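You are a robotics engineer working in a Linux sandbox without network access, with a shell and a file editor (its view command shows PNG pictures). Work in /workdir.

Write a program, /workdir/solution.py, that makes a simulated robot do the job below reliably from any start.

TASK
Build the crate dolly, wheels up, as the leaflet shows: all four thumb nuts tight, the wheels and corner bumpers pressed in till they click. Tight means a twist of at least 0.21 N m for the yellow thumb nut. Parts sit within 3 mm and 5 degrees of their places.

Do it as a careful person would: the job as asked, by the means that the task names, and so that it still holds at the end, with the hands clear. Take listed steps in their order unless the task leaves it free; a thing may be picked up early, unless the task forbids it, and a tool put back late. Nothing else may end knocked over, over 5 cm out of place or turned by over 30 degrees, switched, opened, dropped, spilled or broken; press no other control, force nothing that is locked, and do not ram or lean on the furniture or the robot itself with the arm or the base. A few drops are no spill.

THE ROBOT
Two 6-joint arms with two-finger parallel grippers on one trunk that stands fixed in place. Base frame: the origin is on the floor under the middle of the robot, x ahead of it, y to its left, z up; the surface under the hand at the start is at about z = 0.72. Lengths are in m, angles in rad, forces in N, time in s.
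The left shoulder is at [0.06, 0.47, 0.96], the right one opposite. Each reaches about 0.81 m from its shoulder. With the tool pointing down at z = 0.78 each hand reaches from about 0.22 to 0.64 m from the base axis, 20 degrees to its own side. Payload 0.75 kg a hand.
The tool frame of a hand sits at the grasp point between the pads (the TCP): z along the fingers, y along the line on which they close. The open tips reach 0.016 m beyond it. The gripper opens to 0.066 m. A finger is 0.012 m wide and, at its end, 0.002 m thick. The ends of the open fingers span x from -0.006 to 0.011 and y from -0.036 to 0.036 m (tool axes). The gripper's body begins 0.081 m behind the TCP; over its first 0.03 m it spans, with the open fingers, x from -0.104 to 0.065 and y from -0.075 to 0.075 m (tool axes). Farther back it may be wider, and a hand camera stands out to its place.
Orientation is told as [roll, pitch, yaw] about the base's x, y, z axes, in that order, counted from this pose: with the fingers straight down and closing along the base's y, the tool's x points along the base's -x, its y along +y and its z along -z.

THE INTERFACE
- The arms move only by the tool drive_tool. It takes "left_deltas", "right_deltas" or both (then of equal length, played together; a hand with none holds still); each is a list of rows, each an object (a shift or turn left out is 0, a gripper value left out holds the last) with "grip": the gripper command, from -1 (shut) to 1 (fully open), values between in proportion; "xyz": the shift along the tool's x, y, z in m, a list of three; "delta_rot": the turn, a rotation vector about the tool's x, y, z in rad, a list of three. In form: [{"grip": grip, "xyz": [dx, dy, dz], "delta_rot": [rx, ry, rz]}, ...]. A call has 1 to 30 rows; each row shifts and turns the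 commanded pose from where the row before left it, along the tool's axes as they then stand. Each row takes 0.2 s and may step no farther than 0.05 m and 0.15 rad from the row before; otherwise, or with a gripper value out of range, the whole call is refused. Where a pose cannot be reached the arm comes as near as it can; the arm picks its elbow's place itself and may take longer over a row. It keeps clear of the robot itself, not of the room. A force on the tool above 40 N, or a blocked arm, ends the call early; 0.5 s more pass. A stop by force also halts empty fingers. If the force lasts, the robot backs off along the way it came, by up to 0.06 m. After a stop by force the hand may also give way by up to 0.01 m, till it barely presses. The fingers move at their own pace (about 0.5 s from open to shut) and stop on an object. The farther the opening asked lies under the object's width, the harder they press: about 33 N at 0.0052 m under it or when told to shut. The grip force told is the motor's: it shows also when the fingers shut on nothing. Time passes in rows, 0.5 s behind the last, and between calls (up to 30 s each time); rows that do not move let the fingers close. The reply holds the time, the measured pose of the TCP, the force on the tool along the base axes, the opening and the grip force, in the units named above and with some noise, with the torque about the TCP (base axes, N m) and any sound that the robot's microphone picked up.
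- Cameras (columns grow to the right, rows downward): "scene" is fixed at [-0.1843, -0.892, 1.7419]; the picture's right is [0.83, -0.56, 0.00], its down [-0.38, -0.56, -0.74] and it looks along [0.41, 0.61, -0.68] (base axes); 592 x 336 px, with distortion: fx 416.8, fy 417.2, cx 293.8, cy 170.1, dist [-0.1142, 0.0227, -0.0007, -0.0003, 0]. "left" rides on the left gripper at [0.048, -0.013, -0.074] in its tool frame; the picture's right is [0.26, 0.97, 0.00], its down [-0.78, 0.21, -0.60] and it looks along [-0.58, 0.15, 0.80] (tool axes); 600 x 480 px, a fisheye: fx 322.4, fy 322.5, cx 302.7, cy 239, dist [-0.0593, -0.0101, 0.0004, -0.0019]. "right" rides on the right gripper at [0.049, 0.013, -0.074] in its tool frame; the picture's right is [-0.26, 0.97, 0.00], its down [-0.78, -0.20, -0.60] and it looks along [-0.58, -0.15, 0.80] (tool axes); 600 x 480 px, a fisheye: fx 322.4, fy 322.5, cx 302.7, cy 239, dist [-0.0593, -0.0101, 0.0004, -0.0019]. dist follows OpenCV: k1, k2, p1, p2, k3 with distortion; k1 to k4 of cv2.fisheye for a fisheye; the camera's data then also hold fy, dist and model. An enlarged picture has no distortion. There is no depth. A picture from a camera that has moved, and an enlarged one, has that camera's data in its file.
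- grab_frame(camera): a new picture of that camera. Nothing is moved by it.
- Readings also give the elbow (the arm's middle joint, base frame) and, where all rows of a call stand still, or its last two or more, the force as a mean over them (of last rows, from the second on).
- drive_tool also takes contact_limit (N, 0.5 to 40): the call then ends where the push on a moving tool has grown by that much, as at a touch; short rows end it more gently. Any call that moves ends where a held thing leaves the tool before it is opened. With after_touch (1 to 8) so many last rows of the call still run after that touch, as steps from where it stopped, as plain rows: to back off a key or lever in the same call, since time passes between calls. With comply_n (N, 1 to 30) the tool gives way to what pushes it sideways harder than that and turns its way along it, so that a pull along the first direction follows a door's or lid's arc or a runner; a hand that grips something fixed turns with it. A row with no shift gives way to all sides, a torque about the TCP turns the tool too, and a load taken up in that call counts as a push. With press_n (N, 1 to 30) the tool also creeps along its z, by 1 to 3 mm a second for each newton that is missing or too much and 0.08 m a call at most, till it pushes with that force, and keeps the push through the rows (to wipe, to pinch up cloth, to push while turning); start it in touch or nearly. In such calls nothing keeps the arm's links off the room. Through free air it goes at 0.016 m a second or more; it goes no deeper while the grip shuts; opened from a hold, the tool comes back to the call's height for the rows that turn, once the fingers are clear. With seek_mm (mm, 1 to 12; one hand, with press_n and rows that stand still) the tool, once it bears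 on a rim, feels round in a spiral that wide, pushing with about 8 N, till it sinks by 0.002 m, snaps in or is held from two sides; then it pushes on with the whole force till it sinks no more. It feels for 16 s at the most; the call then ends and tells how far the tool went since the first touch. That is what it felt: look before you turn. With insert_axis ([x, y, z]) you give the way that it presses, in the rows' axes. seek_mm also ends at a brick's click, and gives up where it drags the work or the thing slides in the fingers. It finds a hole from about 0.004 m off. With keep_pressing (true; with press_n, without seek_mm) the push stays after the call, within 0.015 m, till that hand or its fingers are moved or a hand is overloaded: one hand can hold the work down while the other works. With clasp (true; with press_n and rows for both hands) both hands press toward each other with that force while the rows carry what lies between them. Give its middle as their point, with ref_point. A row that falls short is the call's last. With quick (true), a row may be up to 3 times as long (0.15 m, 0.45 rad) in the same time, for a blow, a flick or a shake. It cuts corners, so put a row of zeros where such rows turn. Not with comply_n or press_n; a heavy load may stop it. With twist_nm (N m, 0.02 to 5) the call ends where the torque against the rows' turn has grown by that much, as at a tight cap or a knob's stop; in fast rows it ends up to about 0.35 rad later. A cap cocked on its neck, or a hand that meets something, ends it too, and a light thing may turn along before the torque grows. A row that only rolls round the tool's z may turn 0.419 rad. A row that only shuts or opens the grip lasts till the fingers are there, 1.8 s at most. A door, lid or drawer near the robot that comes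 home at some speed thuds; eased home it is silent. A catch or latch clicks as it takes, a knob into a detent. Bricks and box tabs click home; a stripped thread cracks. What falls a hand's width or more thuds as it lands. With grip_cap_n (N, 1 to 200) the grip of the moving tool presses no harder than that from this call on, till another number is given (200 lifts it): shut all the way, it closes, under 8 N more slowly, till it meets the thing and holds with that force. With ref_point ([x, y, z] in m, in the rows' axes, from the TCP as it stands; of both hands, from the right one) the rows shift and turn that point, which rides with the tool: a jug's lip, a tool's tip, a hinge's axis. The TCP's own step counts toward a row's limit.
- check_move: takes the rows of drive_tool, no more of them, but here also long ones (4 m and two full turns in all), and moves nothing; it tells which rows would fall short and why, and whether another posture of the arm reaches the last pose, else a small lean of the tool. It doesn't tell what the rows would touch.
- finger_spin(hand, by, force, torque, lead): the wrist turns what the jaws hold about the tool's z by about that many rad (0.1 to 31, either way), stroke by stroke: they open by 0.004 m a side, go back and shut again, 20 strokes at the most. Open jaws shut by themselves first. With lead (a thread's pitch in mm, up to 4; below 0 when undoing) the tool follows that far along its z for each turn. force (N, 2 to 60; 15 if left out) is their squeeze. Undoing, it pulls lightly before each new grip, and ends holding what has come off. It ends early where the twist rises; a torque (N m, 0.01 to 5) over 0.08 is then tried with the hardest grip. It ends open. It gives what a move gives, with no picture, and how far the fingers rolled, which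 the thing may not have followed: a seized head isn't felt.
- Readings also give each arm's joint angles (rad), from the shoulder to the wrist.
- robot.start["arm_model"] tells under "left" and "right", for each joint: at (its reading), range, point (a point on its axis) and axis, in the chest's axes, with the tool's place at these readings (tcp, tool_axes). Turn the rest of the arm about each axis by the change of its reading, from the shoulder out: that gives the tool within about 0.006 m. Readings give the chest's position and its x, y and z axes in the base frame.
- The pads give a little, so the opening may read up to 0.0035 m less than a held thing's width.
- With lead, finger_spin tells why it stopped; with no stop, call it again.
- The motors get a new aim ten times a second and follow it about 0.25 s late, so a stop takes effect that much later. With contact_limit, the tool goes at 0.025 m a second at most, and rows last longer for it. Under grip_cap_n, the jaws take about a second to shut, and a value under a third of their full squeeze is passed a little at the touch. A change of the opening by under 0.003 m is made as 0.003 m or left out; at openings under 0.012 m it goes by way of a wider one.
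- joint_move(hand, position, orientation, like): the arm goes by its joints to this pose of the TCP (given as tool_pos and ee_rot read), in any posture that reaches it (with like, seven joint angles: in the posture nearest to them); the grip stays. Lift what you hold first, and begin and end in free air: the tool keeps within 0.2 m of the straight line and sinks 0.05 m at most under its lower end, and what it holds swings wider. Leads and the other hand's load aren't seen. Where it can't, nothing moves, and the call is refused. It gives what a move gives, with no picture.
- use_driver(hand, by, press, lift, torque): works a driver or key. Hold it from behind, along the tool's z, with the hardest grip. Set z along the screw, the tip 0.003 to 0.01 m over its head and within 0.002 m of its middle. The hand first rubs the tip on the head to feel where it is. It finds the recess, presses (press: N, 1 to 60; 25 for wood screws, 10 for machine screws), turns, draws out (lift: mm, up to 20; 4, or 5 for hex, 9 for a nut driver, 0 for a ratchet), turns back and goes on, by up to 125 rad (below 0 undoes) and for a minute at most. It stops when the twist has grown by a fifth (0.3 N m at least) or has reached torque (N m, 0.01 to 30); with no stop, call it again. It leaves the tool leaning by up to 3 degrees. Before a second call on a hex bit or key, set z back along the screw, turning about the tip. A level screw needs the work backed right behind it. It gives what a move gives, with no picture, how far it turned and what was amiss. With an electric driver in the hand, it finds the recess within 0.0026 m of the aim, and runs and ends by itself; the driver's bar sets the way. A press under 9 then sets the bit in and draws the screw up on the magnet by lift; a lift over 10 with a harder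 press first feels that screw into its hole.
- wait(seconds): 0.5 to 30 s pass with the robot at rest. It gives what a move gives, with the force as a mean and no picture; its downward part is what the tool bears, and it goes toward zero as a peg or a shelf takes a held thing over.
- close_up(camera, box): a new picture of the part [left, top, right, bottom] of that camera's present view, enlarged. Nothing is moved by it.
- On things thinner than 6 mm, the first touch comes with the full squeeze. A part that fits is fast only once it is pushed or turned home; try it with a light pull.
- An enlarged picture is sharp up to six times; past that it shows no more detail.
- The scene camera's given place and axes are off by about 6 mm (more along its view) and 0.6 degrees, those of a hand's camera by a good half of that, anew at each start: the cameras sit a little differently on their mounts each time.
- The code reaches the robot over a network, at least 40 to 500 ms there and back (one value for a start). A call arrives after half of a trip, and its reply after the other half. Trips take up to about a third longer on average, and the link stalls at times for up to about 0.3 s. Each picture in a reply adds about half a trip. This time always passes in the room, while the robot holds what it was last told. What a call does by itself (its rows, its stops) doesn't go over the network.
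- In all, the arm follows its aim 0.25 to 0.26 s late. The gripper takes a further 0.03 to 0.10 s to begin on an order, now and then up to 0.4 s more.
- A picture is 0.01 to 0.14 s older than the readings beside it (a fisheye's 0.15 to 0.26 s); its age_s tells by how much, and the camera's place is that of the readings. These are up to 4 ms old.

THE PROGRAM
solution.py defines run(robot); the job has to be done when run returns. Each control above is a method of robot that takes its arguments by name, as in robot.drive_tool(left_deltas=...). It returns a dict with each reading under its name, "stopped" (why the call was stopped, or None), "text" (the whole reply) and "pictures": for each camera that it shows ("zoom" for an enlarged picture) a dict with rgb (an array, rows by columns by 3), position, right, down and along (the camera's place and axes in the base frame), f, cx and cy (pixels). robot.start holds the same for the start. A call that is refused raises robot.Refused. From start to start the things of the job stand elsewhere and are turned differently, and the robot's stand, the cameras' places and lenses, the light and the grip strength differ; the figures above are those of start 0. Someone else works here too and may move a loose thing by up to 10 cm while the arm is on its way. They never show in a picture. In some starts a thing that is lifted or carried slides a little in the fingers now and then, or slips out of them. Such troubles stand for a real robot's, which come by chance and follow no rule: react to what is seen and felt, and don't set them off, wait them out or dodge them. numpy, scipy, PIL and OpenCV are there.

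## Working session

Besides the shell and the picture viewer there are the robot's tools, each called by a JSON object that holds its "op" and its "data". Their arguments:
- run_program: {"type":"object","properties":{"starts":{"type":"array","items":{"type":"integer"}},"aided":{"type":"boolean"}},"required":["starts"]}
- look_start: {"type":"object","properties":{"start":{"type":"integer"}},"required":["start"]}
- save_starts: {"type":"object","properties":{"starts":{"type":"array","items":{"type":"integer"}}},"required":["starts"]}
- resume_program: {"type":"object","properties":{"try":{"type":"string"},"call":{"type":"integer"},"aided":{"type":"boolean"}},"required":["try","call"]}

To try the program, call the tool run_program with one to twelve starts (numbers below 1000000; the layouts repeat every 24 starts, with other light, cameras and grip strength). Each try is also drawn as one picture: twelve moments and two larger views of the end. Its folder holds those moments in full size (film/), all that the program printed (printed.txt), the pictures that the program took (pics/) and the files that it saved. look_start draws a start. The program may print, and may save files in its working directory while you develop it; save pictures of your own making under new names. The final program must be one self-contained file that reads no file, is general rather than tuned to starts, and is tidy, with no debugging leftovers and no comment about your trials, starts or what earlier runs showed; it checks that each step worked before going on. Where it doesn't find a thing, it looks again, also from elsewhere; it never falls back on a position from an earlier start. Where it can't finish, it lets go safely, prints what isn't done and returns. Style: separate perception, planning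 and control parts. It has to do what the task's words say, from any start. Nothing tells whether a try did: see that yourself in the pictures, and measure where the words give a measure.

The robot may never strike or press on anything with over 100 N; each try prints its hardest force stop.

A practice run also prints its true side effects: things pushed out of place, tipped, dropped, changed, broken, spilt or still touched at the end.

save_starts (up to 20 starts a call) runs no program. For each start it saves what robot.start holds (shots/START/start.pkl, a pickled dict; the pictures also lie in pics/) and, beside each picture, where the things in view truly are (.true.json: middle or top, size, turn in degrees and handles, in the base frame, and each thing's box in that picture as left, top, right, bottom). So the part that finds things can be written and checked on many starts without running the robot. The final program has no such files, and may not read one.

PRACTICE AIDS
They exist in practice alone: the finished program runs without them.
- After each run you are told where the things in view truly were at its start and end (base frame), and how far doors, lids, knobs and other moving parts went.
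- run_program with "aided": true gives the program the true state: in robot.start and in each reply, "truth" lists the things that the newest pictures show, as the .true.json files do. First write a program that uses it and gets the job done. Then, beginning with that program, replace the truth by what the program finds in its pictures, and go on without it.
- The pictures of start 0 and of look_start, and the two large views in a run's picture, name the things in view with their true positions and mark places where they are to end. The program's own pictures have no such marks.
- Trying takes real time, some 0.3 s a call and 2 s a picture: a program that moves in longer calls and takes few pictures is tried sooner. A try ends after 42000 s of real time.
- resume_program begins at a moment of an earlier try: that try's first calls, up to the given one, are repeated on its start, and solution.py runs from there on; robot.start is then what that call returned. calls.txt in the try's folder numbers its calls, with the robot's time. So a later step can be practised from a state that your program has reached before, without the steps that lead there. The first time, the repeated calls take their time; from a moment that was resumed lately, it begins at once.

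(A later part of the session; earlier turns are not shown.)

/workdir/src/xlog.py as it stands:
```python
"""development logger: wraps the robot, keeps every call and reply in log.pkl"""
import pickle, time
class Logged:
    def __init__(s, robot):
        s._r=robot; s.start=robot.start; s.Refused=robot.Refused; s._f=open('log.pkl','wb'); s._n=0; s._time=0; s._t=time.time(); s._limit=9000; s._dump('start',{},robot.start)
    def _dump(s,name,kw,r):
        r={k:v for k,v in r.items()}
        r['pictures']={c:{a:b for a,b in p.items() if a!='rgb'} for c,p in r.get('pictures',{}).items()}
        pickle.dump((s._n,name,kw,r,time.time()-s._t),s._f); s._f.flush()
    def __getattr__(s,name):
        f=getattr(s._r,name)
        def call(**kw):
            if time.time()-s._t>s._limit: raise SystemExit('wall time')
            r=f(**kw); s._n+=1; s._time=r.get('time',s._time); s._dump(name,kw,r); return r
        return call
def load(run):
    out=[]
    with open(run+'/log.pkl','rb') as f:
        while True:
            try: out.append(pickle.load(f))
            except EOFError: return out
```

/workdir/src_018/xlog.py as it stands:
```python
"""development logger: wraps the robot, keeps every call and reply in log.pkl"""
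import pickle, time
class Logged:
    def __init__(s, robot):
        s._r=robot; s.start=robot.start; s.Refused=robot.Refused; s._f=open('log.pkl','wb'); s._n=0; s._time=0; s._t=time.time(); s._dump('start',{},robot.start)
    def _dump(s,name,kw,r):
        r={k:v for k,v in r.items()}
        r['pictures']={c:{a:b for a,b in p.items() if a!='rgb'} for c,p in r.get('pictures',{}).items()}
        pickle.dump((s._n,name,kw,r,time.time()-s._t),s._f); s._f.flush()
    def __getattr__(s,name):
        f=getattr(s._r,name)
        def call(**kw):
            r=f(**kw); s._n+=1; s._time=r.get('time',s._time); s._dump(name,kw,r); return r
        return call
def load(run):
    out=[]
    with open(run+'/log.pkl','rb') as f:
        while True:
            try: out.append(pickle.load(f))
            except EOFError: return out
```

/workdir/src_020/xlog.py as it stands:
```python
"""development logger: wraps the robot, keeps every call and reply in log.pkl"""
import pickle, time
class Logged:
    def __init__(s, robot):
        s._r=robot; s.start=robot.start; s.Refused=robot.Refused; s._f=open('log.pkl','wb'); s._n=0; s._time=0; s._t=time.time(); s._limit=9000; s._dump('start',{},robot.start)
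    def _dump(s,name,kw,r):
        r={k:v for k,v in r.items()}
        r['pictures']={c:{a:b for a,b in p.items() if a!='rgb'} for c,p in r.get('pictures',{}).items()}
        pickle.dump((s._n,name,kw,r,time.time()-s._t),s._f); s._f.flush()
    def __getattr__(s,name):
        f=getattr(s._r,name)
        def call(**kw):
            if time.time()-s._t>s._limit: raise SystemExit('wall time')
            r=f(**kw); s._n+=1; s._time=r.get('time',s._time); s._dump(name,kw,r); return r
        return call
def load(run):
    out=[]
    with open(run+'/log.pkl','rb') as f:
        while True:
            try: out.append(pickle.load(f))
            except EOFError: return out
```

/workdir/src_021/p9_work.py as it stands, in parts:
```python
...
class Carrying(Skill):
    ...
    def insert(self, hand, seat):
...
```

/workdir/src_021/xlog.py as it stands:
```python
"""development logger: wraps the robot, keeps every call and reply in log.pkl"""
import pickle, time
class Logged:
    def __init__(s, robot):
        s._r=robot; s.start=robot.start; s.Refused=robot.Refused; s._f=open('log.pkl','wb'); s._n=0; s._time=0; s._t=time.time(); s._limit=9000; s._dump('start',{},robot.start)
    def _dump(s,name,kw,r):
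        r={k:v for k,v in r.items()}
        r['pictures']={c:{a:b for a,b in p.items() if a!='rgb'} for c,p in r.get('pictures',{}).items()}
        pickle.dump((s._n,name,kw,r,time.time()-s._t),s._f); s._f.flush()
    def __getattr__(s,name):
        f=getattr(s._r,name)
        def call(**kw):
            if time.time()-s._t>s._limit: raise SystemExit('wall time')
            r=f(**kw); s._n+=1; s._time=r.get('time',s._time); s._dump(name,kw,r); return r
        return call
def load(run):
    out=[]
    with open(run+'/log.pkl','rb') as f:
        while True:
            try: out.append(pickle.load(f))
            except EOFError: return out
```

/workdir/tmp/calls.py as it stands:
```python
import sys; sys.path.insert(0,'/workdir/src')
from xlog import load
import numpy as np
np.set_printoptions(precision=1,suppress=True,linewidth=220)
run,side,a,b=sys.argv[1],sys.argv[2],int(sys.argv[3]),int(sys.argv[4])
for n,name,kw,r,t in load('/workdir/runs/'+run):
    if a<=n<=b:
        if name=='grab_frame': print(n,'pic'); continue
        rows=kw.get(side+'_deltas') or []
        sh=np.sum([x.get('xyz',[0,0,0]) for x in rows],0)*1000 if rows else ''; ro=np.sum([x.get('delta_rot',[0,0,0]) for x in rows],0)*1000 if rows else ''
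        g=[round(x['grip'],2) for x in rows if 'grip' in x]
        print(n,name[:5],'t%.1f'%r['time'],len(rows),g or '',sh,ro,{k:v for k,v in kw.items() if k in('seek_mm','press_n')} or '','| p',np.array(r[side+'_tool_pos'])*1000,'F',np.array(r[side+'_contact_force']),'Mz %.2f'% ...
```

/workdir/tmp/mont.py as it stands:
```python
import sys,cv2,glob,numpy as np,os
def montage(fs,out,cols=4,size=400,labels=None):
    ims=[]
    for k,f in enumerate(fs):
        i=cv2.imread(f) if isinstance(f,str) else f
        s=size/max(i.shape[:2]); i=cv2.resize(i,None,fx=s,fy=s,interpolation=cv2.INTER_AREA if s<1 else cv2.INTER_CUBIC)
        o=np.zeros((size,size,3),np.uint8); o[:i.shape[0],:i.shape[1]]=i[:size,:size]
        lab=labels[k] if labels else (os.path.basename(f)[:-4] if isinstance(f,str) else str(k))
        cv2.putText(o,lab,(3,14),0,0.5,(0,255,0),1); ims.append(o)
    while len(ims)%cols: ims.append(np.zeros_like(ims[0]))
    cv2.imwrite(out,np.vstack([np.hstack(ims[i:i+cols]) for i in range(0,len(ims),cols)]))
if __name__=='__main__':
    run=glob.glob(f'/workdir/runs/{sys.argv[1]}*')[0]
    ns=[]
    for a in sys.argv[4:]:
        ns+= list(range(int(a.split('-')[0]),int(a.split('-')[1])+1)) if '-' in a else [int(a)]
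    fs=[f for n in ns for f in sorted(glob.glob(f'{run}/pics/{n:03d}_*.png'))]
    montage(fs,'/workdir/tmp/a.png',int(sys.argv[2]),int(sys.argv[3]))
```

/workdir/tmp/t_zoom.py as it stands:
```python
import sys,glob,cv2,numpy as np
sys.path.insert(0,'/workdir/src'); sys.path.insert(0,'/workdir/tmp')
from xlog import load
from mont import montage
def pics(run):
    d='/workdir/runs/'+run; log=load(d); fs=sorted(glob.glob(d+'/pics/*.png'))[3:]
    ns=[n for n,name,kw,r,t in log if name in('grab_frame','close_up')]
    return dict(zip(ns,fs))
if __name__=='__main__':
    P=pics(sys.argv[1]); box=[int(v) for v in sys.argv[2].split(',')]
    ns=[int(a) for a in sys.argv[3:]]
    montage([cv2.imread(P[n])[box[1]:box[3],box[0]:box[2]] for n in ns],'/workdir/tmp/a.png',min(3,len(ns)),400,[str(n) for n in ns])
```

View /workdir/tmp/a.png

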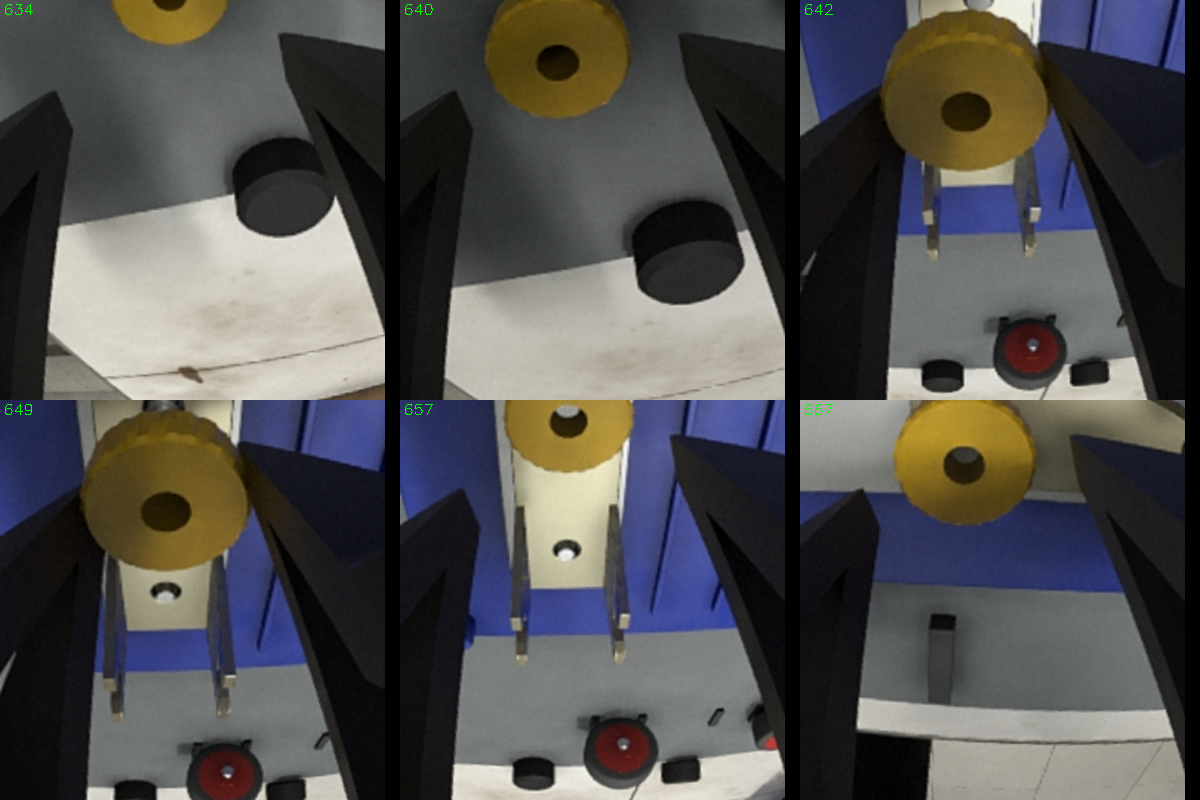

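```bash
cd /workdir; ls runs/021_start48/pics | head -8; ls runs/021_start48/pics | tail -4; ls runs/021_start48/pics/*.png | wc -l; grep -c grab_frame runs/021_start48/calls.txt; ls runs/021_start48 | grep "^o06[2-7]" | tr '\n' ' '; cat src/devlog.py | head -60
```

```text
000_left.json
000_left.png
000_right.json
000_right.png
000_scene.json
000_scene.png
006_right.json
006_right.png
996_right.json
996_right.png
999_left.json
999_left.png
241
238
o0620_nut1.jpg o0622_nut2.jpg o0632_nut3.jpg o0634_nut4.jpg o0640_nut5.jpg o0640_nut6.jpg o0642_nut7.jpg o0642_nut8.jpg o0649_nut0.jpg o0649_nut9.jpg o0651_nut1.jpg o0657_nut2.jpg o0657_nut3.jpg o0659_nut4.jpg o0667_nut5.jpg o0667_nut6.jpg o0677_nut7.jpg o0679_nut8.jpg """development logging"""
import numpy as np, time
np.set_printoptions(precision=1,suppress=True,linewidth=220)
class S: f=None; robot=None; n=0; pictures=False; last=None
def note(*a):
    if S.f is None: return
    a=['%.2f'%x if isinstance(x,(float,np.floating)) else x for x in a]
    print(getattr(S.robot,'_n',''),*a,file=S.f,flush=True)
def show(view,tag,bodies,others=()):
    if not S.pictures: return
    import cv2
    from dev import overlay
    S.n+=1; cv2.imwrite('o%04d_%s%d.jpg'%(getattr(S.robot,'_n',0),tag,S.n%10),overlay(view,bodies,others),[cv2.IMWRITE_JPEG_QUALITY,80])
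def checkpoint(job):
    import pickle
    if S.f is None: return
    r=job.rig.robot; job.rig.robot=None
    pickle.dump(job,open('s%04d.pkl'%r._n,'wb')); job.rig.robot=r
    note('CHECKPOINT t=%.0f cpu=%.0f'%(r._time,time.process_time()))
    if S.last and S.last(job): raise SystemExit
def start(robot,pictures=False,state=None,last=None):
    import pickle
    from xlog import Logged
    S.f=open('x.txt','w'); S.robot=Logged(robot); S.pictures=pictures; S.last=last
    if state:
        job=pickle.load(open(state,'rb')); job.rig.robot=S.robot; S.robot._n=int(state[-8:-4]); return job
    return S.robot
```

```bash
cd /workdir; sed -i "s#fs=sorted(glob.glob(d+'/pics/\*.png'))\[3:\]#fs=sorted(glob.glob(d+'/pics/*.png'),key=lambda f:int(f.split('/')[-1].split('_')[0]))[3:]#" tmp/t_zoom.py; python3 tmp/t_zoom.py 021_start48 180,130,440,400 634 640 642 649 657 667
```

```text
(no output)
```

View /workdir/tmp/a.png

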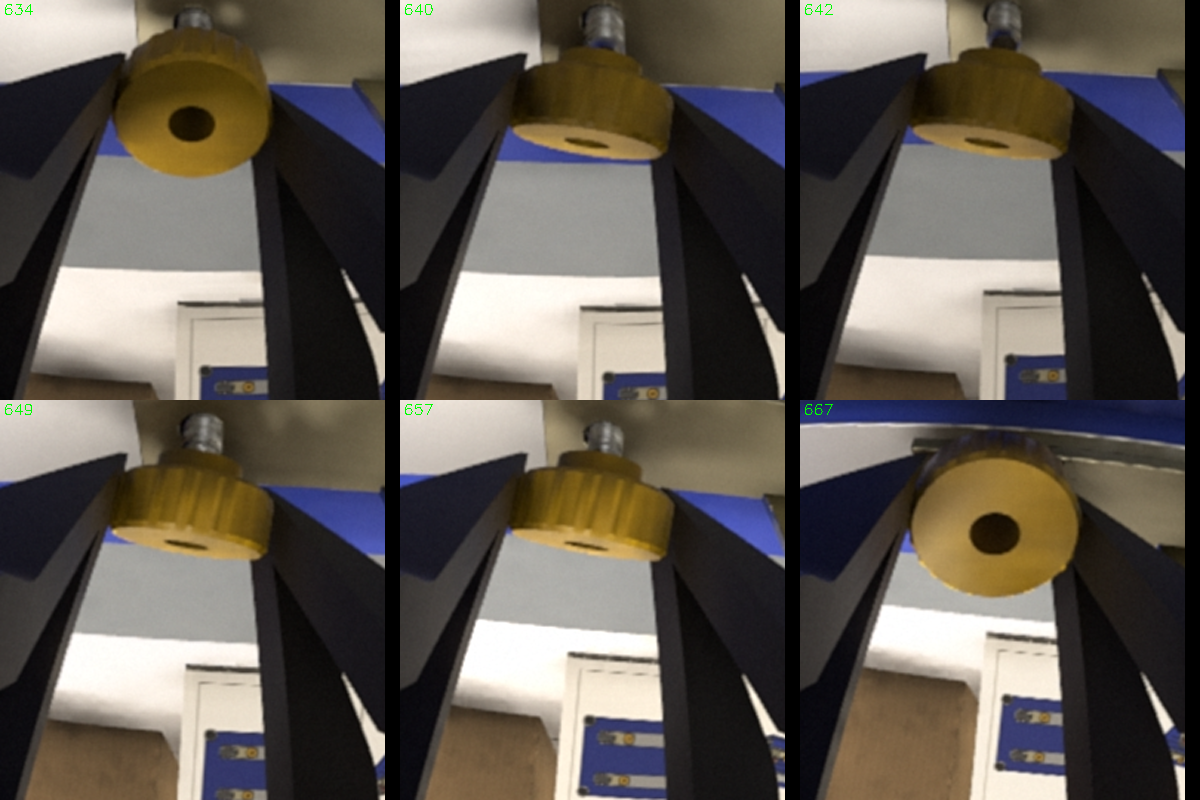

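```bash
cd /workdir; sed -n 1,30p src/p1b_kit.py; grep -n "fixtures" -A8 src/p1b_kit.py | head -30; for s in 48 49 50 51 52 53 54 55 56 58; do echo "== $s: $(grep -h 'STEP Shift' runs/021_start$s/x.txt | sed 's/STEP Shift(station=//; s/, pitch.*//' | tr '\n' ' ')"; done; awk '$1>=560 && $1<=641' runs/021_start52/x.txt | grep -v "anchor mat" | tail -22| cut -c1-150
```

```text
from p0_base import *
from p1_shape import *
from p2_kin import *
# ======================================================================
# The kit and the hand: shapes and sizes
# ======================================================================

TABLE_TOP = 0.720
MAT_THICKNESS, DECK_THICKNESS, SLAB = 6 * MM, 16 * MM, 10 * MM
MAT_TOP = TABLE_TOP + MAT_THICKNESS
ROW, STUD, PIN = 66 * MM, 72 * MM, 135 * MM
PEG_X, PEG_Y = 112 * MM, 187 * MM
DECK_HALF = np.array([125, 200]) * MM
STUD_HEIGHT, PEG_HEIGHT = 26 * MM, 12.8 * MM
BRACE_THICKNESS, PLATE_THICKNESS = 8 * MM, 3 * MM
AXLE_HEIGHT, CHEEK_HEIGHT = 33.5 * MM, 42 * MM
WHEEL_RADIUS, AXLE_REACH = 25 * MM, 19 * MM
NUT_HEIGHT, BUMPER_HEIGHT = 16 * MM, 21 * MM
TIP = 15.7 * MM
TIP_MIDDLE = 5 * MM
FULL_WIDTH = 66 * MM
CORNERS = [(sx, sy) for sx in (1, -1) for sy in (1, -1)]
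Z_TO_X = np.array([[0.0, 0, 1], [1, 0, 0], [0, 1, 0]])


def millimetres(values):
    return np.array(values, float) * MM


def deck_shape():
55:def fixtures_shape():
56-    """The blocks for the braces and the chocks for the wheels, from the middle of the mat's top."""
57-    shape = Shape("dark", weight=0.5)
58-    for middle, half, height in FIXTURES:
59-        shape.box(np.r_[middle - half, 0], np.r_[middle + half, height])
60-    return shape
61-
62-
63-def mat_shape():
64:    shape = fixtures_shape()
65-    shape.step, shape.weight = 2 * MM, 0.6
66-    shape.box(np.r_[-MAT_HALF, -MAT_THICKNESS], np.r_[MAT_HALF, 0])
67-    return shape
68-
69-
70-def brace_shape():
71-    """Origin in the middle of the underside; y along it."""
72-    shape = Shape()
--
155:SHAPES = {"deck": deck_shape(), "mat": mat_shape(), "fixtures": fixtures_shape(), "brace": brace_shape(),
156-          "fork": fork_shape(), "nut": nut_shape(), "wheel": wheel_shape(), "bumper": bumper_shape()}
157-MIDDLES = {kind: (shape.edges[:, :3].min(0) + shape.edges[:, :3].max(0)) / 2 for kind, shape in SHAPES.items()}
158-CORES = {"brace": millimetres([(0, y, 4) for y in range(-140, 141, 20)]),
159-         "fork": millimetres([(0, y, 1.5) for y in range(-65, 11, 15)] + [(x, 0, 17) for x in (-15, 15)]),
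160-         "nut": millimetres([(0, 0, 11), *circle(9, 11, 6)]),
161-         "wheel": millimetres([(0, 0, 0), *circle(17, 0, 8)]),
162-         "bumper": millimetres([(0, 0, 10), *circle(11, 10, 6)])}
163-FINGERS = {side: finger_shape(side) for side in (1, -1)}
== 48: 495 (-0.05, 0.011) 
== 49: 221 (-0.05, 0.055) 
== 50: 443 (-0.05, 0.011) 1001 (0.04, 0.0) 
== 51: 101 (-0.094, -0.022) 960 (0.04, 0.0) 
== 52: 1100 (-0.05, -0.011) 
== 53: 125 (-0.135, -0.011) 1188 (-0.05, 0.0) 1370 (0.04, 0.0) 
== 54: 87 (-0.094, -0.011) 605 (-0.094, -0.011) 789 (-0.135, 0.022) 
== 55: 154 (-0.094, 0.0) 
== 56: 91 (-0.094, -0.022) 1072 (0.04, 0.0) 
== 58: 83 (-0.135, 0.011) 
623   turn -1.72 lag 9 twist 0.03 [-2.   2.3  6.4] 29.00 [-2.1  0.  -0.2]
624   turn -1.42 lag 9 twist 0.02 [-0.3 -0.6  4.7] 29.00 [-2.   0.1  0.2]
625   turn -1.12 lag 9 twist 0.03 [0.4 0.3 5.4] 29.00 [-2.3  0.5  0.3]
626   turn -0.82 lag 15 twist 0.11 [-1.   1.9  4.8] 29.00 [-2.1  0.4  0.4]
627   turn -0.52 lag 10 twist 0.08 [-1.7  1.   4.9] 29.00 [-2.   0.7  0.6]
628   turn -0.22 lag 5 twist -0.02 [-2.   2.3  4.5] 29.00 [-2.1  0.8  0.7]
629   turn 0.08 lag 5 twist 0.03 [0.1 1.1 4.6] 29.00 [-1.8  0.6  0.9]
630   turn 0.38 lag -2 twist 0.03 [ 8.5 -9.6  0.1] 29.00 [-1.8  0.9  0.6]
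631   turn 0.68 lag 5 twist 0.06 [ 6.6 -6.6  0.4] 29.00 [-1.5  0.9  0.8]
632   turn 0.98 lag 4 twist 0.05 [ 11.3 -11.8  -0.1] 29.00 [-1.5  0.8  1.1]
633   turn 1.28 lag -2 twist 0.04 [ 11.3 -12.   -1.3] 29.00 [-1.3  0.7  1.2]
634   turn 1.58 lag -2 twist 0.00 [ 10.7 -11.4   0.6] 29.00 [-1.2  0.6  1.4]
635   turn 1.88 lag 8 twist -0.00 [ 10.8 -10.4   0.1] 29.00 [-1.2  0.6  1.5]
636   turn 2.18 lag 6 twist 0.05 [ 10.1 -11.6  -0.3] 29.00 [-0.9  0.2  1.8]
637   turn 2.48 lag 7 twist 0.05 [ 8.6 -9.8 -0.4] 29.00 [-0.9  0.3  1.5]
638   turn 2.70 lag 3 twist 0.00 [  9.1 -11.2   0.4] 29.00 [-0.9 -0.1  1.7]
641   anchor deck 0.50 910 [ 1.3 -0.4  0.3  0.5 -4.9 -0.7] 
641   refit nut 0.58 103 [ 0.7 -0.8 -3.3 -4.5  2.5  0.6]
641   verify nut near left [ 1.  -3.3  5.1]
641 TROUBLE the near left nut is not on its seat
641 CHECKPOINT t=1104 cpu=63
641 SEARCH nut 0
```

```bash
cd /workdir; awk '$1>=462 && $1<=474' runs/021_start52/x.txt | grep -v "anchor mat" | cut -c1-150; awk '$1>=835 && $1<=862' runs/021_start48/x.txt | grep -v "anchor mat" | tail -14| cut -c1-150
```

```text
463   anchor deck 0.55 1392 [-0.4  1.  -0.4  2.5  2.6 -1.4] 
463   refit nut 0.16 68 [ 0.7 -0.5  0.8 -4.6 -6.3  0.3]
463   refit nut 0.25 72 [  0.5  -0.2  -0.5 182.8 105.8   2.2]
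466   lined up [ 0.4 -0.2  0.1  2.5  1.3 -0.7]
467   lower 4.50 lag 1.09 [-7.6  7.8  5.1]
468   anchor deck 0.42 1442 [ 0.3  0.6 -0.7  4.3 -0.7  3.3] 
468   refit nut 0.27 74 [ 0.5  0.4  0.4 11.3  0.5  1.7]
468   down [0.4 6.7 9.3] [-7.6  7.8  5.1]
471   anchor deck 0.48 1746 [ 0.1 -0.1 -0.1  0.8  2.4 -2.4] 
471   refit nut 0.05 92 [-0.3 -0.1 -0.4  0.3 -0.8 -0. ]
471   verify nut near left [0.3 7.1 0.9]
471 TROUBLE the near left nut is not on its seat
471 CHECKPOINT t=835 cpu=55
471 SEARCH nut 0
473 go left 8 [388.1 119.7 865.1] lean 0 q [-8.2  5.3 14.6 -0.1 11.4 -3.7] miss [ 0.9 -0.4 -0.2  0.6 -1.5  5.8]
474   anchor deck 0.44 1371 [-0.4 -0.6 -1.5  2.6  0.1  2.2] 
474 ADMIT nut 0.71 [351.2 135.6 739.1] tilt 3
474 CHECKPOINT t=840 cpu=56
474 STEP carry left nut [-91.6 113.5  13.4] grip 1 cost 1.1 to near left
850   turn 0.98 lag 11 twist 0.08 [ 11.7 -12.1   2.9] 28.90 [-0.3 -2.9  1.6]
851   turn 1.28 lag 8 twist 0.08 [ 8.5 -7.7  0.5] 28.90 [-0.6 -2.6  1.5]
852   turn 1.58 lag 8 twist 0.09 [-3.6  3.7 -1.8] 28.90 [-0.8 -2.6  1.8]
853   turn 1.88 lag 6 twist 0.09 [-2.5  3.3 -1.6] 28.90 [-1.1 -2.2  1.7]
854   turn 2.18 lag 8 twist 0.02 [ 11.6 -13.1  -0.7] 28.90 [-1.2 -1.6  1.9]
855   turn 2.48 lag 12 twist 0.04 [ 4.8 -6.  -1.9] 28.90 [-1.3 -1.2  2.2]
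856   turn 2.70 lag 2 twist 0.11 [ 15.2 -15.9  -1.4] 28.90 [-0.9 -1.2  2. ]
860   anchor deck 0.58 1166 [-0.4 -0.8  0.1 -2.1 -1.3  3.5] 
860   refit nut 0.56 101 [-0.1  0.1 -4.  -2.9 -2.9  0.5]
860   verify nut far left [ 0.2 -4.   4.1]
860 TROUBLE the far left nut is not on its seat
860 CHECKPOINT t=1386 cpu=75
860 SEARCH nut 0
862 go left 23 [428.4  74.1 862.2] lean 0 q [-8.4  7.6 10.6  0.3 13.  -4.2] miss [ 0.9 -0.4 -2.1  2.6  1.6 -4.5]
```

```bash
cd /workdir; python3 - <<'E'
import sys; sys.path.insert(0,'tmp')
from t_zoom import *
A=pics('021_start48');B=pics('021_start52')
ims=[cv2.imread(A[n])[60:400,100:520] for n in (674,700,860)]+[cv2.imread(B[n])[60:400,100:520] for n in (468,474,641)]
montage(ims,'tmp/a.png',3,420,['48:674','700','860','52:468','474','641'])
E
sed -n 30,54p src/p1b_kit.py; awk '$1>=700 && $1<=860' runs/021_start48/x.txt | grep verify | cut -c1-100 | tr '\n' ';'; echo;  awk '$1>=474 && $1<=641' runs/021_start52/x.txt | grep verify | cut -c1-100 | tr '\n' ';'
```

```text
def deck_shape():
    """Origin in the middle of the face that carries the studs; y along the rows."""
    shape = Shape("blue", step=1.5 * MM)
    shape.loft([rounded_rectangle(*(DECK_HALF - inset), 16 * MM - inset, z)
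                for inset, z in ((0, -SLAB), (0, -0.8 * MM), (0.8 * MM, 0))], ())
    on_corner = (np.abs(shape.edges[:, :2]) > DECK_HALF - 16 * MM).all(1)
    shape.edges = shape.edges[on_corner | (shape.edges[:, 2] > -0.99 * SLAB)]
    for half in DECK_HALF - 16 * MM * np.eye(2):
        lips = Shape("blue", step=1.5 * MM)
        lips.box(np.r_[-half, -DECK_THICKNESS], np.r_[half, -SLAB])
        shape.edges = np.vstack([shape.edges, lips.edges[lips.edges[:, 2] < -1.01 * SLAB]])
        shape.solids += lips.solids
    shape.colour, shape.weight = None, 0.12
    for x in (-28, 0, 28):
        shape.box(millimetres((x - 0.6, -180, 0)), millimetres((x + 0.6, 180, 4)))
    shape.step, shape.weight = 0.7 * MM, 2.0
    for sx, sy in CORNERS:
        for x, y, radius, height, chamfer in ((ROW, STUD, 3.8 * MM, STUD_HEIGHT, 0.7 * MM),
                                              (ROW, PIN, 3.75 * MM, 12.4 * MM, 1.05 * MM),
                                              (PEG_X, PEG_Y, 5.7 * MM, PEG_HEIGHT, 1.2 * MM)):
            shape.lathe([(radius, 0), (radius, height - chamfer), (radius - chamfer, height)],
                        (2,), pose((sx * x, sy * y, 0)))
    return shape


700   verify nut far left [0.2 3.7 0.8];703   verify nut far left [0.1 3.7 0.5];705   verify nut far left [0.1 3.5 2.6];715   verify nut far left [0.1 2.8 2.4];733   verify nut far left [0.1 1.6 6.8];760   verify nut far left [0.2 0.5 2.3];785   verify nut far left [ 0.2 -0.7  2.2];810   verify nut far left [ 0.1 -1.7  4.4];835   verify nut far left [ 0.2 -2.9  4.1];860   verify nut far left [ 0.2 -4.   4.1];
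500   verify nut near left [0.5 3.2 2.3];503   verify nut near left [0.4 3.4 0.7];505   verify nut near left [0.7 3.4 5.6];516   verify nut near left [1.1 2.5 1.1];539   verify nut near left [1.6 0.9 6.1];564   verify nut near left [1.  0.  4.8];590   verify nut near left [ 0.9 -1.2  5.5];616   verify nut near left [ 1.5 -2.2  1.6];641   verify nut near left [ 1.  -3.3  5.1];
```

View /workdir/tmp/a.png

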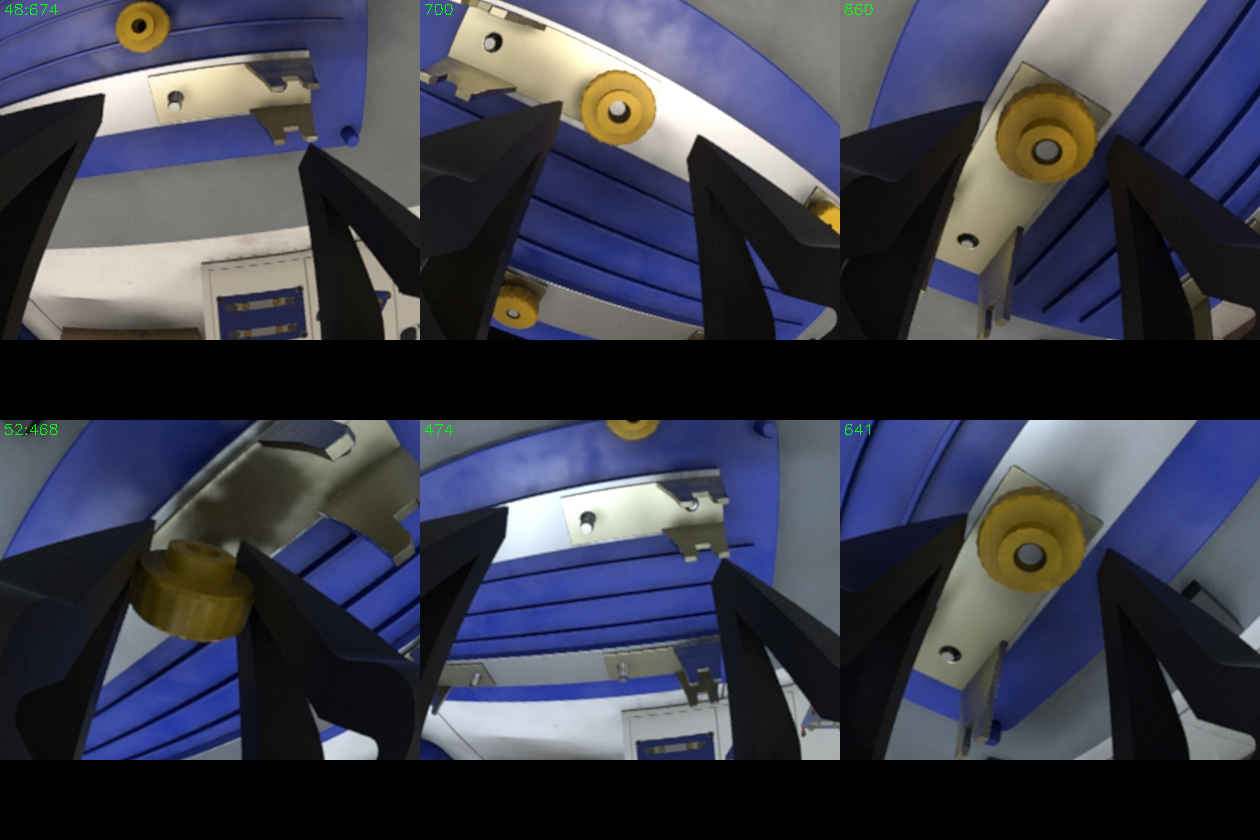

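```bash
cd /workdir; grep -H "left the\|slid too far\|no longer there" runs/02[01]_start*/x.txt | grep TROUBLE | cut -c6-150; echo; awk '$1>=62 && $1<=128' runs/021_start59/x.txt | grep -v "anchor mat" | cut -c1-130 | head -60
```

```text
020_start12/x.txt:166 TROUBLE stopped in row 15 (right hand): the held thing left the tool; the commanded pose is now the measured one
020_start12/x.txt:847 TROUBLE stopped in row 2 (right hand): the held thing left the tool; the commanded pose is now the measured one
020_start13/x.txt:796 TROUBLE stopped in row 2 (right hand): the held thing left the tool; the commanded pose is now the measured one
020_start15/x.txt:797 TROUBLE stopped in row 2 (left hand): the held thing left the tool; the commanded pose is now the measured one
020_start16/x.txt:576 TROUBLE stopped in row 2 (left hand): the held thing left the tool; the commanded pose is now the measured one
020_start16/x.txt:796 TROUBLE stopped in row 2 (right hand): the held thing left the tool; the commanded pose is now the measured one
020_start16/x.txt:813 TROUBLE stopped in row 2 (right hand): the held thing left the tool; the commanded pose is now the measured one
020_start16/x.txt:834 TROUBLE stopped in row 2 (left hand): the held thing left the tool; the commanded pose is now the measured one
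020_start16/x.txt:852 TROUBLE stopped in row 2 (left hand): the held thing left the tool; the commanded pose is now the measured one
020_start19/x.txt:263 TROUBLE the fork is no longer there
020_start22/x.txt:218 TROUBLE stopped in row 5 (right hand): the held thing left the tool; the commanded pose is now the measured one
020_start22/x.txt:420 TROUBLE stopped in row 2 (right hand): the held thing left the tool; the commanded pose is now the measured one
020_start22/x.txt:435 TROUBLE stopped in row 2 (right hand): the held thing left the tool; the commanded pose is now the measured one
020_start22/x.txt:450 TROUBLE stopped in row 2 (right hand): the held thing left the tool; the commanded pose is now the measured one
020_start22/x.txt:467 TROUBLE stopped in row 2 (right hand): the held thing left the tool; the commanded pose is now the measured one
020_start22/x.txt:485 TROUBLE stopped in row 2 (right hand): the held thing left the tool; the commanded pose is now the measured one
020_start22/x.txt:502 TROUBLE stopped in row 2 (right hand): the held thing left the tool; the commanded pose is now the measured one
020_start22/x.txt:518 TROUBLE stopped in row 2 (right hand): the held thing left the tool; the commanded pose is now the measured one
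020_start23/x.txt:130 TROUBLE the fork is no longer there
020_start23/x.txt:547 TROUBLE stopped in row 2 (left hand): the held thing left the tool; the commanded pose is now the measured one
020_start23/x.txt:566 TROUBLE stopped in row 2 (left hand): the held thing left the tool; the commanded pose is now the measured one
020_start23/x.txt:585 TROUBLE stopped in row 2 (left hand): the held thing left the tool; the commanded pose is now the measured one
020_start23/x.txt:605 TROUBLE stopped in row 2 (left hand): the held thing left the tool; the commanded pose is now the measured one
020_start23/x.txt:626 TROUBLE stopped in row 2 (right hand): the held thing left the tool; the commanded pose is now the measured one
020_start23/x.txt:645 TROUBLE stopped in row 2 (right hand): the held thing left the tool; the commanded pose is now the measured one
021_start50/x.txt:750 TROUBLE stopped in row 4 (right hand): the held thing left the tool; the commanded pose is now the measured one
021_start52/x.txt:203 TROUBLE the fork has slid too far in the hand
021_start53/x.txt:267 TROUBLE the fork is no longer there
021_start55/x.txt:185 TROUBLE the brace is no longer there
021_start56/x.txt:203 TROUBLE the fork is no longer there
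021_start57/x.txt:82 TROUBLE stopped in row 2 (right hand): the held thing left the tool; the commanded pose is now the measured one
021_start58/x.txt:202 TROUBLE stopped in row 4 (left hand): the held thing left the tool; the commanded pose is now the measured one

62   lower 4.25 lag 1.71 [2.6 2.2 2. ]
63   lower -3.00 lag 3.45 [-5.9 -7.3  5.4]
64   anchor deck 0.73 573 [ 0.5  0.7  0.  -1.5  0.4 -0.1] 
64   refit brace 0.92 222 [ 0.  -0.6 -0.3  0.2  0.1 -0.5]
64   down [2.  0.1 8. ] [-5.9 -7.3  5.4]
67   anchor deck 0.61 928 [-0.4  0.8 -0.8  0.7 -8.2 -2.8] 
67   refit brace 0.93 235 [-0.2 -2.   0.2  6.   2.1  1.9]
67   verify brace near [2.  0.2 6.6]
67 CHECKPOINT t=118 cpu=18
67 STEP carry right brace [-134.1  171.8    8.4] grip 9 cost 4.7 to far
69 go right 8 [317.5 108.  799. ] lean 32 q [11.   8.7 11.8  4.   6.2 -7.3] miss [ 2.9  0.  -0.3 -0.   7.2 -4.2]
70   anchor deck 0.67 333 [ 2.2  0.2 -2.2 -0.1 -0.1 -2.1] 
70   refit brace 0.88 196 [-0.4  1.8  1.1  2.   0.8 -4.7]
72   anchor deck 0.70 223 [ 1.8  1.2 -1.8 -0.3 -9.5  1.9] doubt 1
72   refit brace 0.74 228 [ 0.1 -1.7  1.1  3.7  2.5 -0.6]
75   at grip [-0.4 -0.4  0.1 -2.5  1.3 -1.4]
76   gripped 39.40 33.10
78 go right 12 [556.2 -67.7 806.1] lean 31 q [  5.5  10.5   8.1   5.1  10.6 -12. ] miss [-0.5  7.2  6.1 14.9 -4.7  1.4]
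81   anchor deck 0.56 335 [ 1.3 -0.7  2.   1.8  1.2  0.7] 
81   refit brace 0.69 197 [ 0.3 -0.2  0.1 -0.5 -0.   2. ]
83   anchor deck 0.81 395 [-0.2 -0.7 -2.3 -2.2 13.9  5.6] doubt 2
83   refit brace 0.70 199 [-0.   0.   0.  -0.4 -0.2  0. ]
87   lined up [-0.5 -0.3 -0.1 -1.6 -0.1  4.7]
88   lower 18.75 lag 7.83 [-11.6  -8.3   4.6]
90   SEEK 6.78 [ 2.9 -1.4] [ 5.7  3.9 -3.6]
91   anchor deck 0.80 363 [ 0.1 -0.1 -0.2 -1.1  5.4 -0.9] 
91   refit brace 0.68 184 [ -0.1  -0.2   0.9 -38.6  15.6   1.2]
91   down [ 3.9 26.5 16.5] [ 5.7  3.9 -3.6]
93   anchor deck 0.66 337 [ 0.  -0.2  0.2 -1.4  1.7 -0.7] 
93   refit brace 0.65 189 [-0.1 -0.1  0.1 -0.2  8.   1.1]
99   lined up [ 1.1 -0.1  1.5 -1.  -1.6 -0.7]
100   lower 18.75 lag 7.64 [-13.9  -8.9   5.9]
102   SEEK 6.60 [ 2.5 -1. ] [-2.  -1.1 -5. ]
103   anchor deck 0.79 314 [-0.1 -0.2 -0.4 -0.8  2.1  1. ] 
103   refit brace 0.59 182 [ -0.1  -0.2   0.9 -37.7   4.1  -0.5]
103   down [ 4.1 26.3 34.5] [-2.  -1.1 -5. ]
105   anchor deck 0.67 303 [-0.1 -0.1  0.1  0.4  1.4 -0.6] 
105   refit brace 0.65 178 [-0.1  0.  -0.  -0.1  9.1  1.3]
107   lined up [-0.  -0.5  0.4  0.6 -1.9  4.4]
108   lower 18.75 lag 7.60 [-13.3  -8.5   8.2]
109 STOP ['stopped in row 3 (right hand): it sank and bears again, or is held from two sides; the commanded pose is now the measur
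110   SEEK -12.11 [-4.5 -4.5] [-2.8 -0.9 -2.6]
110   lower 11.50 lag -4.86 [-2.8 -0.9 -2.6]
111   lower 4.25 lag 1.53 [-15.9  -9.6   3.3]
112   lower -3.00 lag 8.87 [-17.5 -13.4  12. ]
114   SEEK 9.46 [2.6 2.4] [-4.3 -2.1 -3.9]
115   anchor deck 0.57 361 [ 2.6  2.4 -0.2 -0.2 -5.3 -6.4] 
115   refit brace 0.83 143 [  0.    1.1   0.1 -13.4   2.1   1.7]
115   down [ 1.4  6.3 20.1] [-4.3 -2.1 -3.9]
117   anchor deck 0.62 327 [ 0.6 -0.2  0.4  0.3  3.6  0.1] 
117   refit brace 0.61 171 [-0.1 -1.2 -0.1  0.9 -2.7  1.1]
123   lined up [-0.7 -0.8 -1.1 -5.3  3.   1.2]
124   lower 18.75 lag 7.83 [-7.4 -5.8  4.1]
126   SEEK 6.89 [1.9 1.9] [-5.9 -3.9 -2.8]
127   anchor deck 0.62 286 [ 0.2 -0.3 -0.4  0.7 -0.3 -0.3] 
127   refit brace 0.60 171 [  0.1  -0.2   0.8 -38.7   4.   -7.1]
127   down [ 3.3 26.3 32.8] [-5.9 -3.9 -2.8]
128 TROUBLE the far brace does not go on
128 CHECKPOINT t=258 cpu=22
```

```bash
cd /workdir; awk '$1>=70 && $1<=100' runs/021_start57/x.txt | grep -v "anchor mat" | cut -c1-130 | head -40; python3 - <<'E'
import sys; sys.path.insert(0,'tmp')
from t_zoom import *
A=pics('021_start57');B=pics('021_start59')
print([n for n in A if 70<n<110],[n for n in B if 70<n<135])
E
```

```text
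70   anchor deck 0.65 284 [ 0.7  1.7  0.1  1.2 -4.8 -2.6] 
70   refit brace 0.67 236 [-0.  -0.7 -0.  -0.7  2.9  0.6]
76   at grip [-1.5 -0.8 -1.4 -4.2  3.1  1.4]
77   gripped 39.60 33.10
79 LARGE MISS [ 14.7  -9.8   7.4  13.7  -4.  -42.3]
80 go right 13 [548.9 -55.8 808.5] lean 31 q [  5.9  10.5   8.    5.1  10.8 -12.1] miss [ 14.7  -9.4   7.4  14.7  -4.  -42.3]
81 STOP ['stopped in row 2 (right hand): the held thing left the tool; the commanded pose is now the measured one']
82 TROUBLE stopped in row 2 (right hand): the held thing left the tool; the commanded pose is now the measured one
82 CHECKPOINT t=134 cpu=17
82 CHECKPOINT t=134 cpu=17
82 SEARCH brace 0
84 go right 17 [515.4 -63.5 852.3] lean 10 q [ 7.5  9.6  7.3 -0.7 13.1  4.1] miss [ 0.3 -0.5 -2.2 -3.6  2.  -2.2]
85   anchor deck 0.52 751 [-1.2  0.4  0.4 -2.  -2.6 -3.5] 
86 go right 5 [ 522.2 -147.8  874.8] lean 0 q [ 6.   8.4  8.7 -0.  14.5  3.1] miss [-0.4  5.3 -0.4 -3.5  2.6 15. ]
87   anchor deck 0.52 616 [ 1.  -1.3 -0.6 -1.3  3.1 -2.8] 
87   refit fork 0.43 134 [-0.1  1.   0.7  2.  -0.5 -0.1]
87   refit fork 0.53 165 [ 0.6  0.3 -0.6 -2.3  9.8  4.4]
88 go right 16 [ 305.  -500.   955.7] lean 0 q [-1.2 -3.  22.4 -0.1 12.3 -1.2] miss [ 1.2 -0.3 -2.1  1.9 -3.4 -4.3]
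89 go left 18 [500.  100.1 868.6] lean 10 q [-7.4  7.7 10.4  1.1 11.9 -3.7] miss [ 1.5  0.2 -0.1 -0.3 -0.2  0.4]
90   anchor deck 0.63 706 [ 1.5 -1.7 -0.   5.3 -0.5 -0.4] 
90   refit wheel 0.68 74 [-0.2 -0.2  0.3 -1.5  3.  -1.5]
90   refit fork 0.08 198 [ -7.5  -3.   -0.3  -6.3 -11.8 -27.1]
90 FORGET fork [507.1 227.  725. ]
91 go left 18 [305.  500.  955.7] lean 0 q [ 0.9 -3.  22.3  0.4 12.2  1.4] miss [ 0.4  2.9 -1.2 -0.7  2.1 -0.1]
92 go right 15 [ 442.2 -169.7  858.8] lean 0 q [ 6.7  5.7 14.2 -0.  11.7  3.4] miss [ 3.1 -1.4 -1.2 -4.2 -2.7  0.6]
93   anchor deck 0.56 771 [ 0.7 -0.7 -0.2 -0.7  2.   0.8] 
93   refit fork 0.59 208 [-0.3 -0.3 -0.1  0.3 -2.4 -0.1]
93   refit wheel 0.71 102 [-0.3 -0.1 -0.   5.8 -1.2 13.2]
94 go right 15 [ 305.  -500.   955.7] lean 0 q [-1.3 -2.9 22.4 -0.1 12.2 -1.2] miss [-0.8  2.   1.8  1.6 -3.  -0.5]
95 go left 17 [441.5 111.8 859.3] lean 0 q [-7.7  7.  11.8  0.4 12.7 -3.5] miss [-0.   0.8 -2.3  6.5 -0.2 -3.3]
96   anchor deck 0.59 722 [ 1.  -0.3 -0.1  1.5 -3.1  1.3] 
96   refit fork 0.00 196 [-0.1 -0.4 -0.  -0.1  0.1  0. ]
96 FORGET fork [387.5 228.4 725.4]
96   refit wheel 0.72 102 [-0.3 -0.6  0.2  0.2  4.6  0.4]
97 go left 17 [305.  500.  955.7] lean 0 q [ 1.  -2.9 22.3  0.5 12.1  1.5] miss [-1.5  0.5  1.1 -0.5 -1.6  2. ]
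98 go right 15 [ 403.6 -149.2  874.8] lean 0 q [ 7.5  5.1 14.7 -0.1 11.8  3.8] miss [-1.  -2.4 -0.7 -1.2  1.1 -0. ]
99   anchor deck 0.54 840 [ 0.3 -0.7 -1.1 -3.  -1.  -4.2] 
99   refit fork 0.52 179 [ 1.  -0.8 -0.5  1.4  4.5  0.3]
100 go right 15 [ 305.  -500.   955.7] lean 0 q [-1.2 -3.  22.4 -0.  12.2 -1.1] miss [ 0.6 -0.5  1.8 -2.  -0.3  6.3]
[85, 87, 90, 93, 96, 99, 102, 104, 108] [72, 81, 83, 91, 93, 103, 105, 115, 117, 127, 134]
```

```bash
cd /workdir; python3 - <<'E'
import sys; sys.path.insert(0,'tmp')
from t_zoom import *
A=pics('021_start57');B=pics('021_start59')
ims=[cv2.imread(A[n]) for n in (70,85,90)]+[cv2.imread(B[n]) for n in (83,91,115)]
montage(ims,'tmp/a.png',3,420,['57:70','85','90','59:83','91','115'])
E
sed -n 70,84p src/p1b_kit.py; grep -n "BLOCK_X\|BLOCK_HALF\|DECK_HOME\|MAT_HALF\|BRACE_HOME" src/p1b_kit.py; python3 tmp/calls.py 021_start57 right 77 82 | cut -c1-250
```

```text
def brace_shape():
    """Origin in the middle of the underside; y along it."""
    shape = Shape()
    shape.box(millimetres((-19.9, -155, 0)), millimetres((19.9, 155, 8)))
    shape.edges[:, 17] += 1.5 * (np.abs(shape.edges[:, 1]) > 154.9 * MM)
    shape.colour, shape.weight = "dark", 3.0
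    for y in (-PIN, -STUD, STUD, PIN):
        shape.mark(4.2 * MM, pose((0, y, BRACE_THICKNESS)))
    return shape


def fork_shape():
    """Origin under the hole between the cheeks; the tail points along -y."""
    shape = Shape()
    for y in (0, STUD - PIN):
66:    shape.box(np.r_[-MAT_HALF, -MAT_THICKNESS], np.r_[MAT_HALF, 0])
147:MAT_HALF = np.array([172, 420]) * MM
148:DECK_HOME = pose((40 * MM, 0, DECK_THICKNESS))
149:BLOCK_X, BLOCK_HALF, BLOCK_HEIGHT = -135 * MM, millimetres((23, 4.8)), 10 * MM
150:BLOCK_YS, BRACE_HOME = millimetres((-270, -70, 70, 270)), 172 * MM
152:FIXTURES = ([(np.array([BLOCK_X, y]), BLOCK_HALF, BLOCK_HEIGHT) for y in BLOCK_YS]
77 drive t125.7 1 [-1.0] [0 0 0] [0 0 0]  | p [307.4 113.7 756.2] F [ 3.9  6.3 -0.6] Mz -0.18 w 39.6 q6 0.625  
78 drive t127.3 5  [-14.6   1.2 -26.4] [-4.1  7.3  3. ]  | p [305.9 111.3 777.6] F [ 8.6 15.2 -9.8] Mz -0.10 w 39.2 q6 0.672  
79 drive t131.0 15  [ 148.8 -241.7  -95.3] [-3.4 19.7  6.1]  | p [532.4 -48.5 799.8] F [-19.6 -11.1   0.9] Mz 0.16 w 39.6 q6 1.079  
80 joint t131.8 0     | p [532.4 -48.9 799.8] F [-6.6 -3.2 -2.5] Mz -0.05 w 39.6 q6 1.080  
81 drive t133.5 2  [  1.4 -18.4 -20.1] [ 37.5 -23.8  30.4]  | p [552.7 -63.  809.6] F [-0.4  0.1  0.6] Mz -0.06 w 0.0 q6 1.086 stopped in row 2 (right hand): the held thing left the tool; 
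82 joint t134.4 0     | p [553.9 -65.  809.6] F [ 0.3  0.2 -1.8] Mz 0.06 w 0.0 q6 1.087  
```

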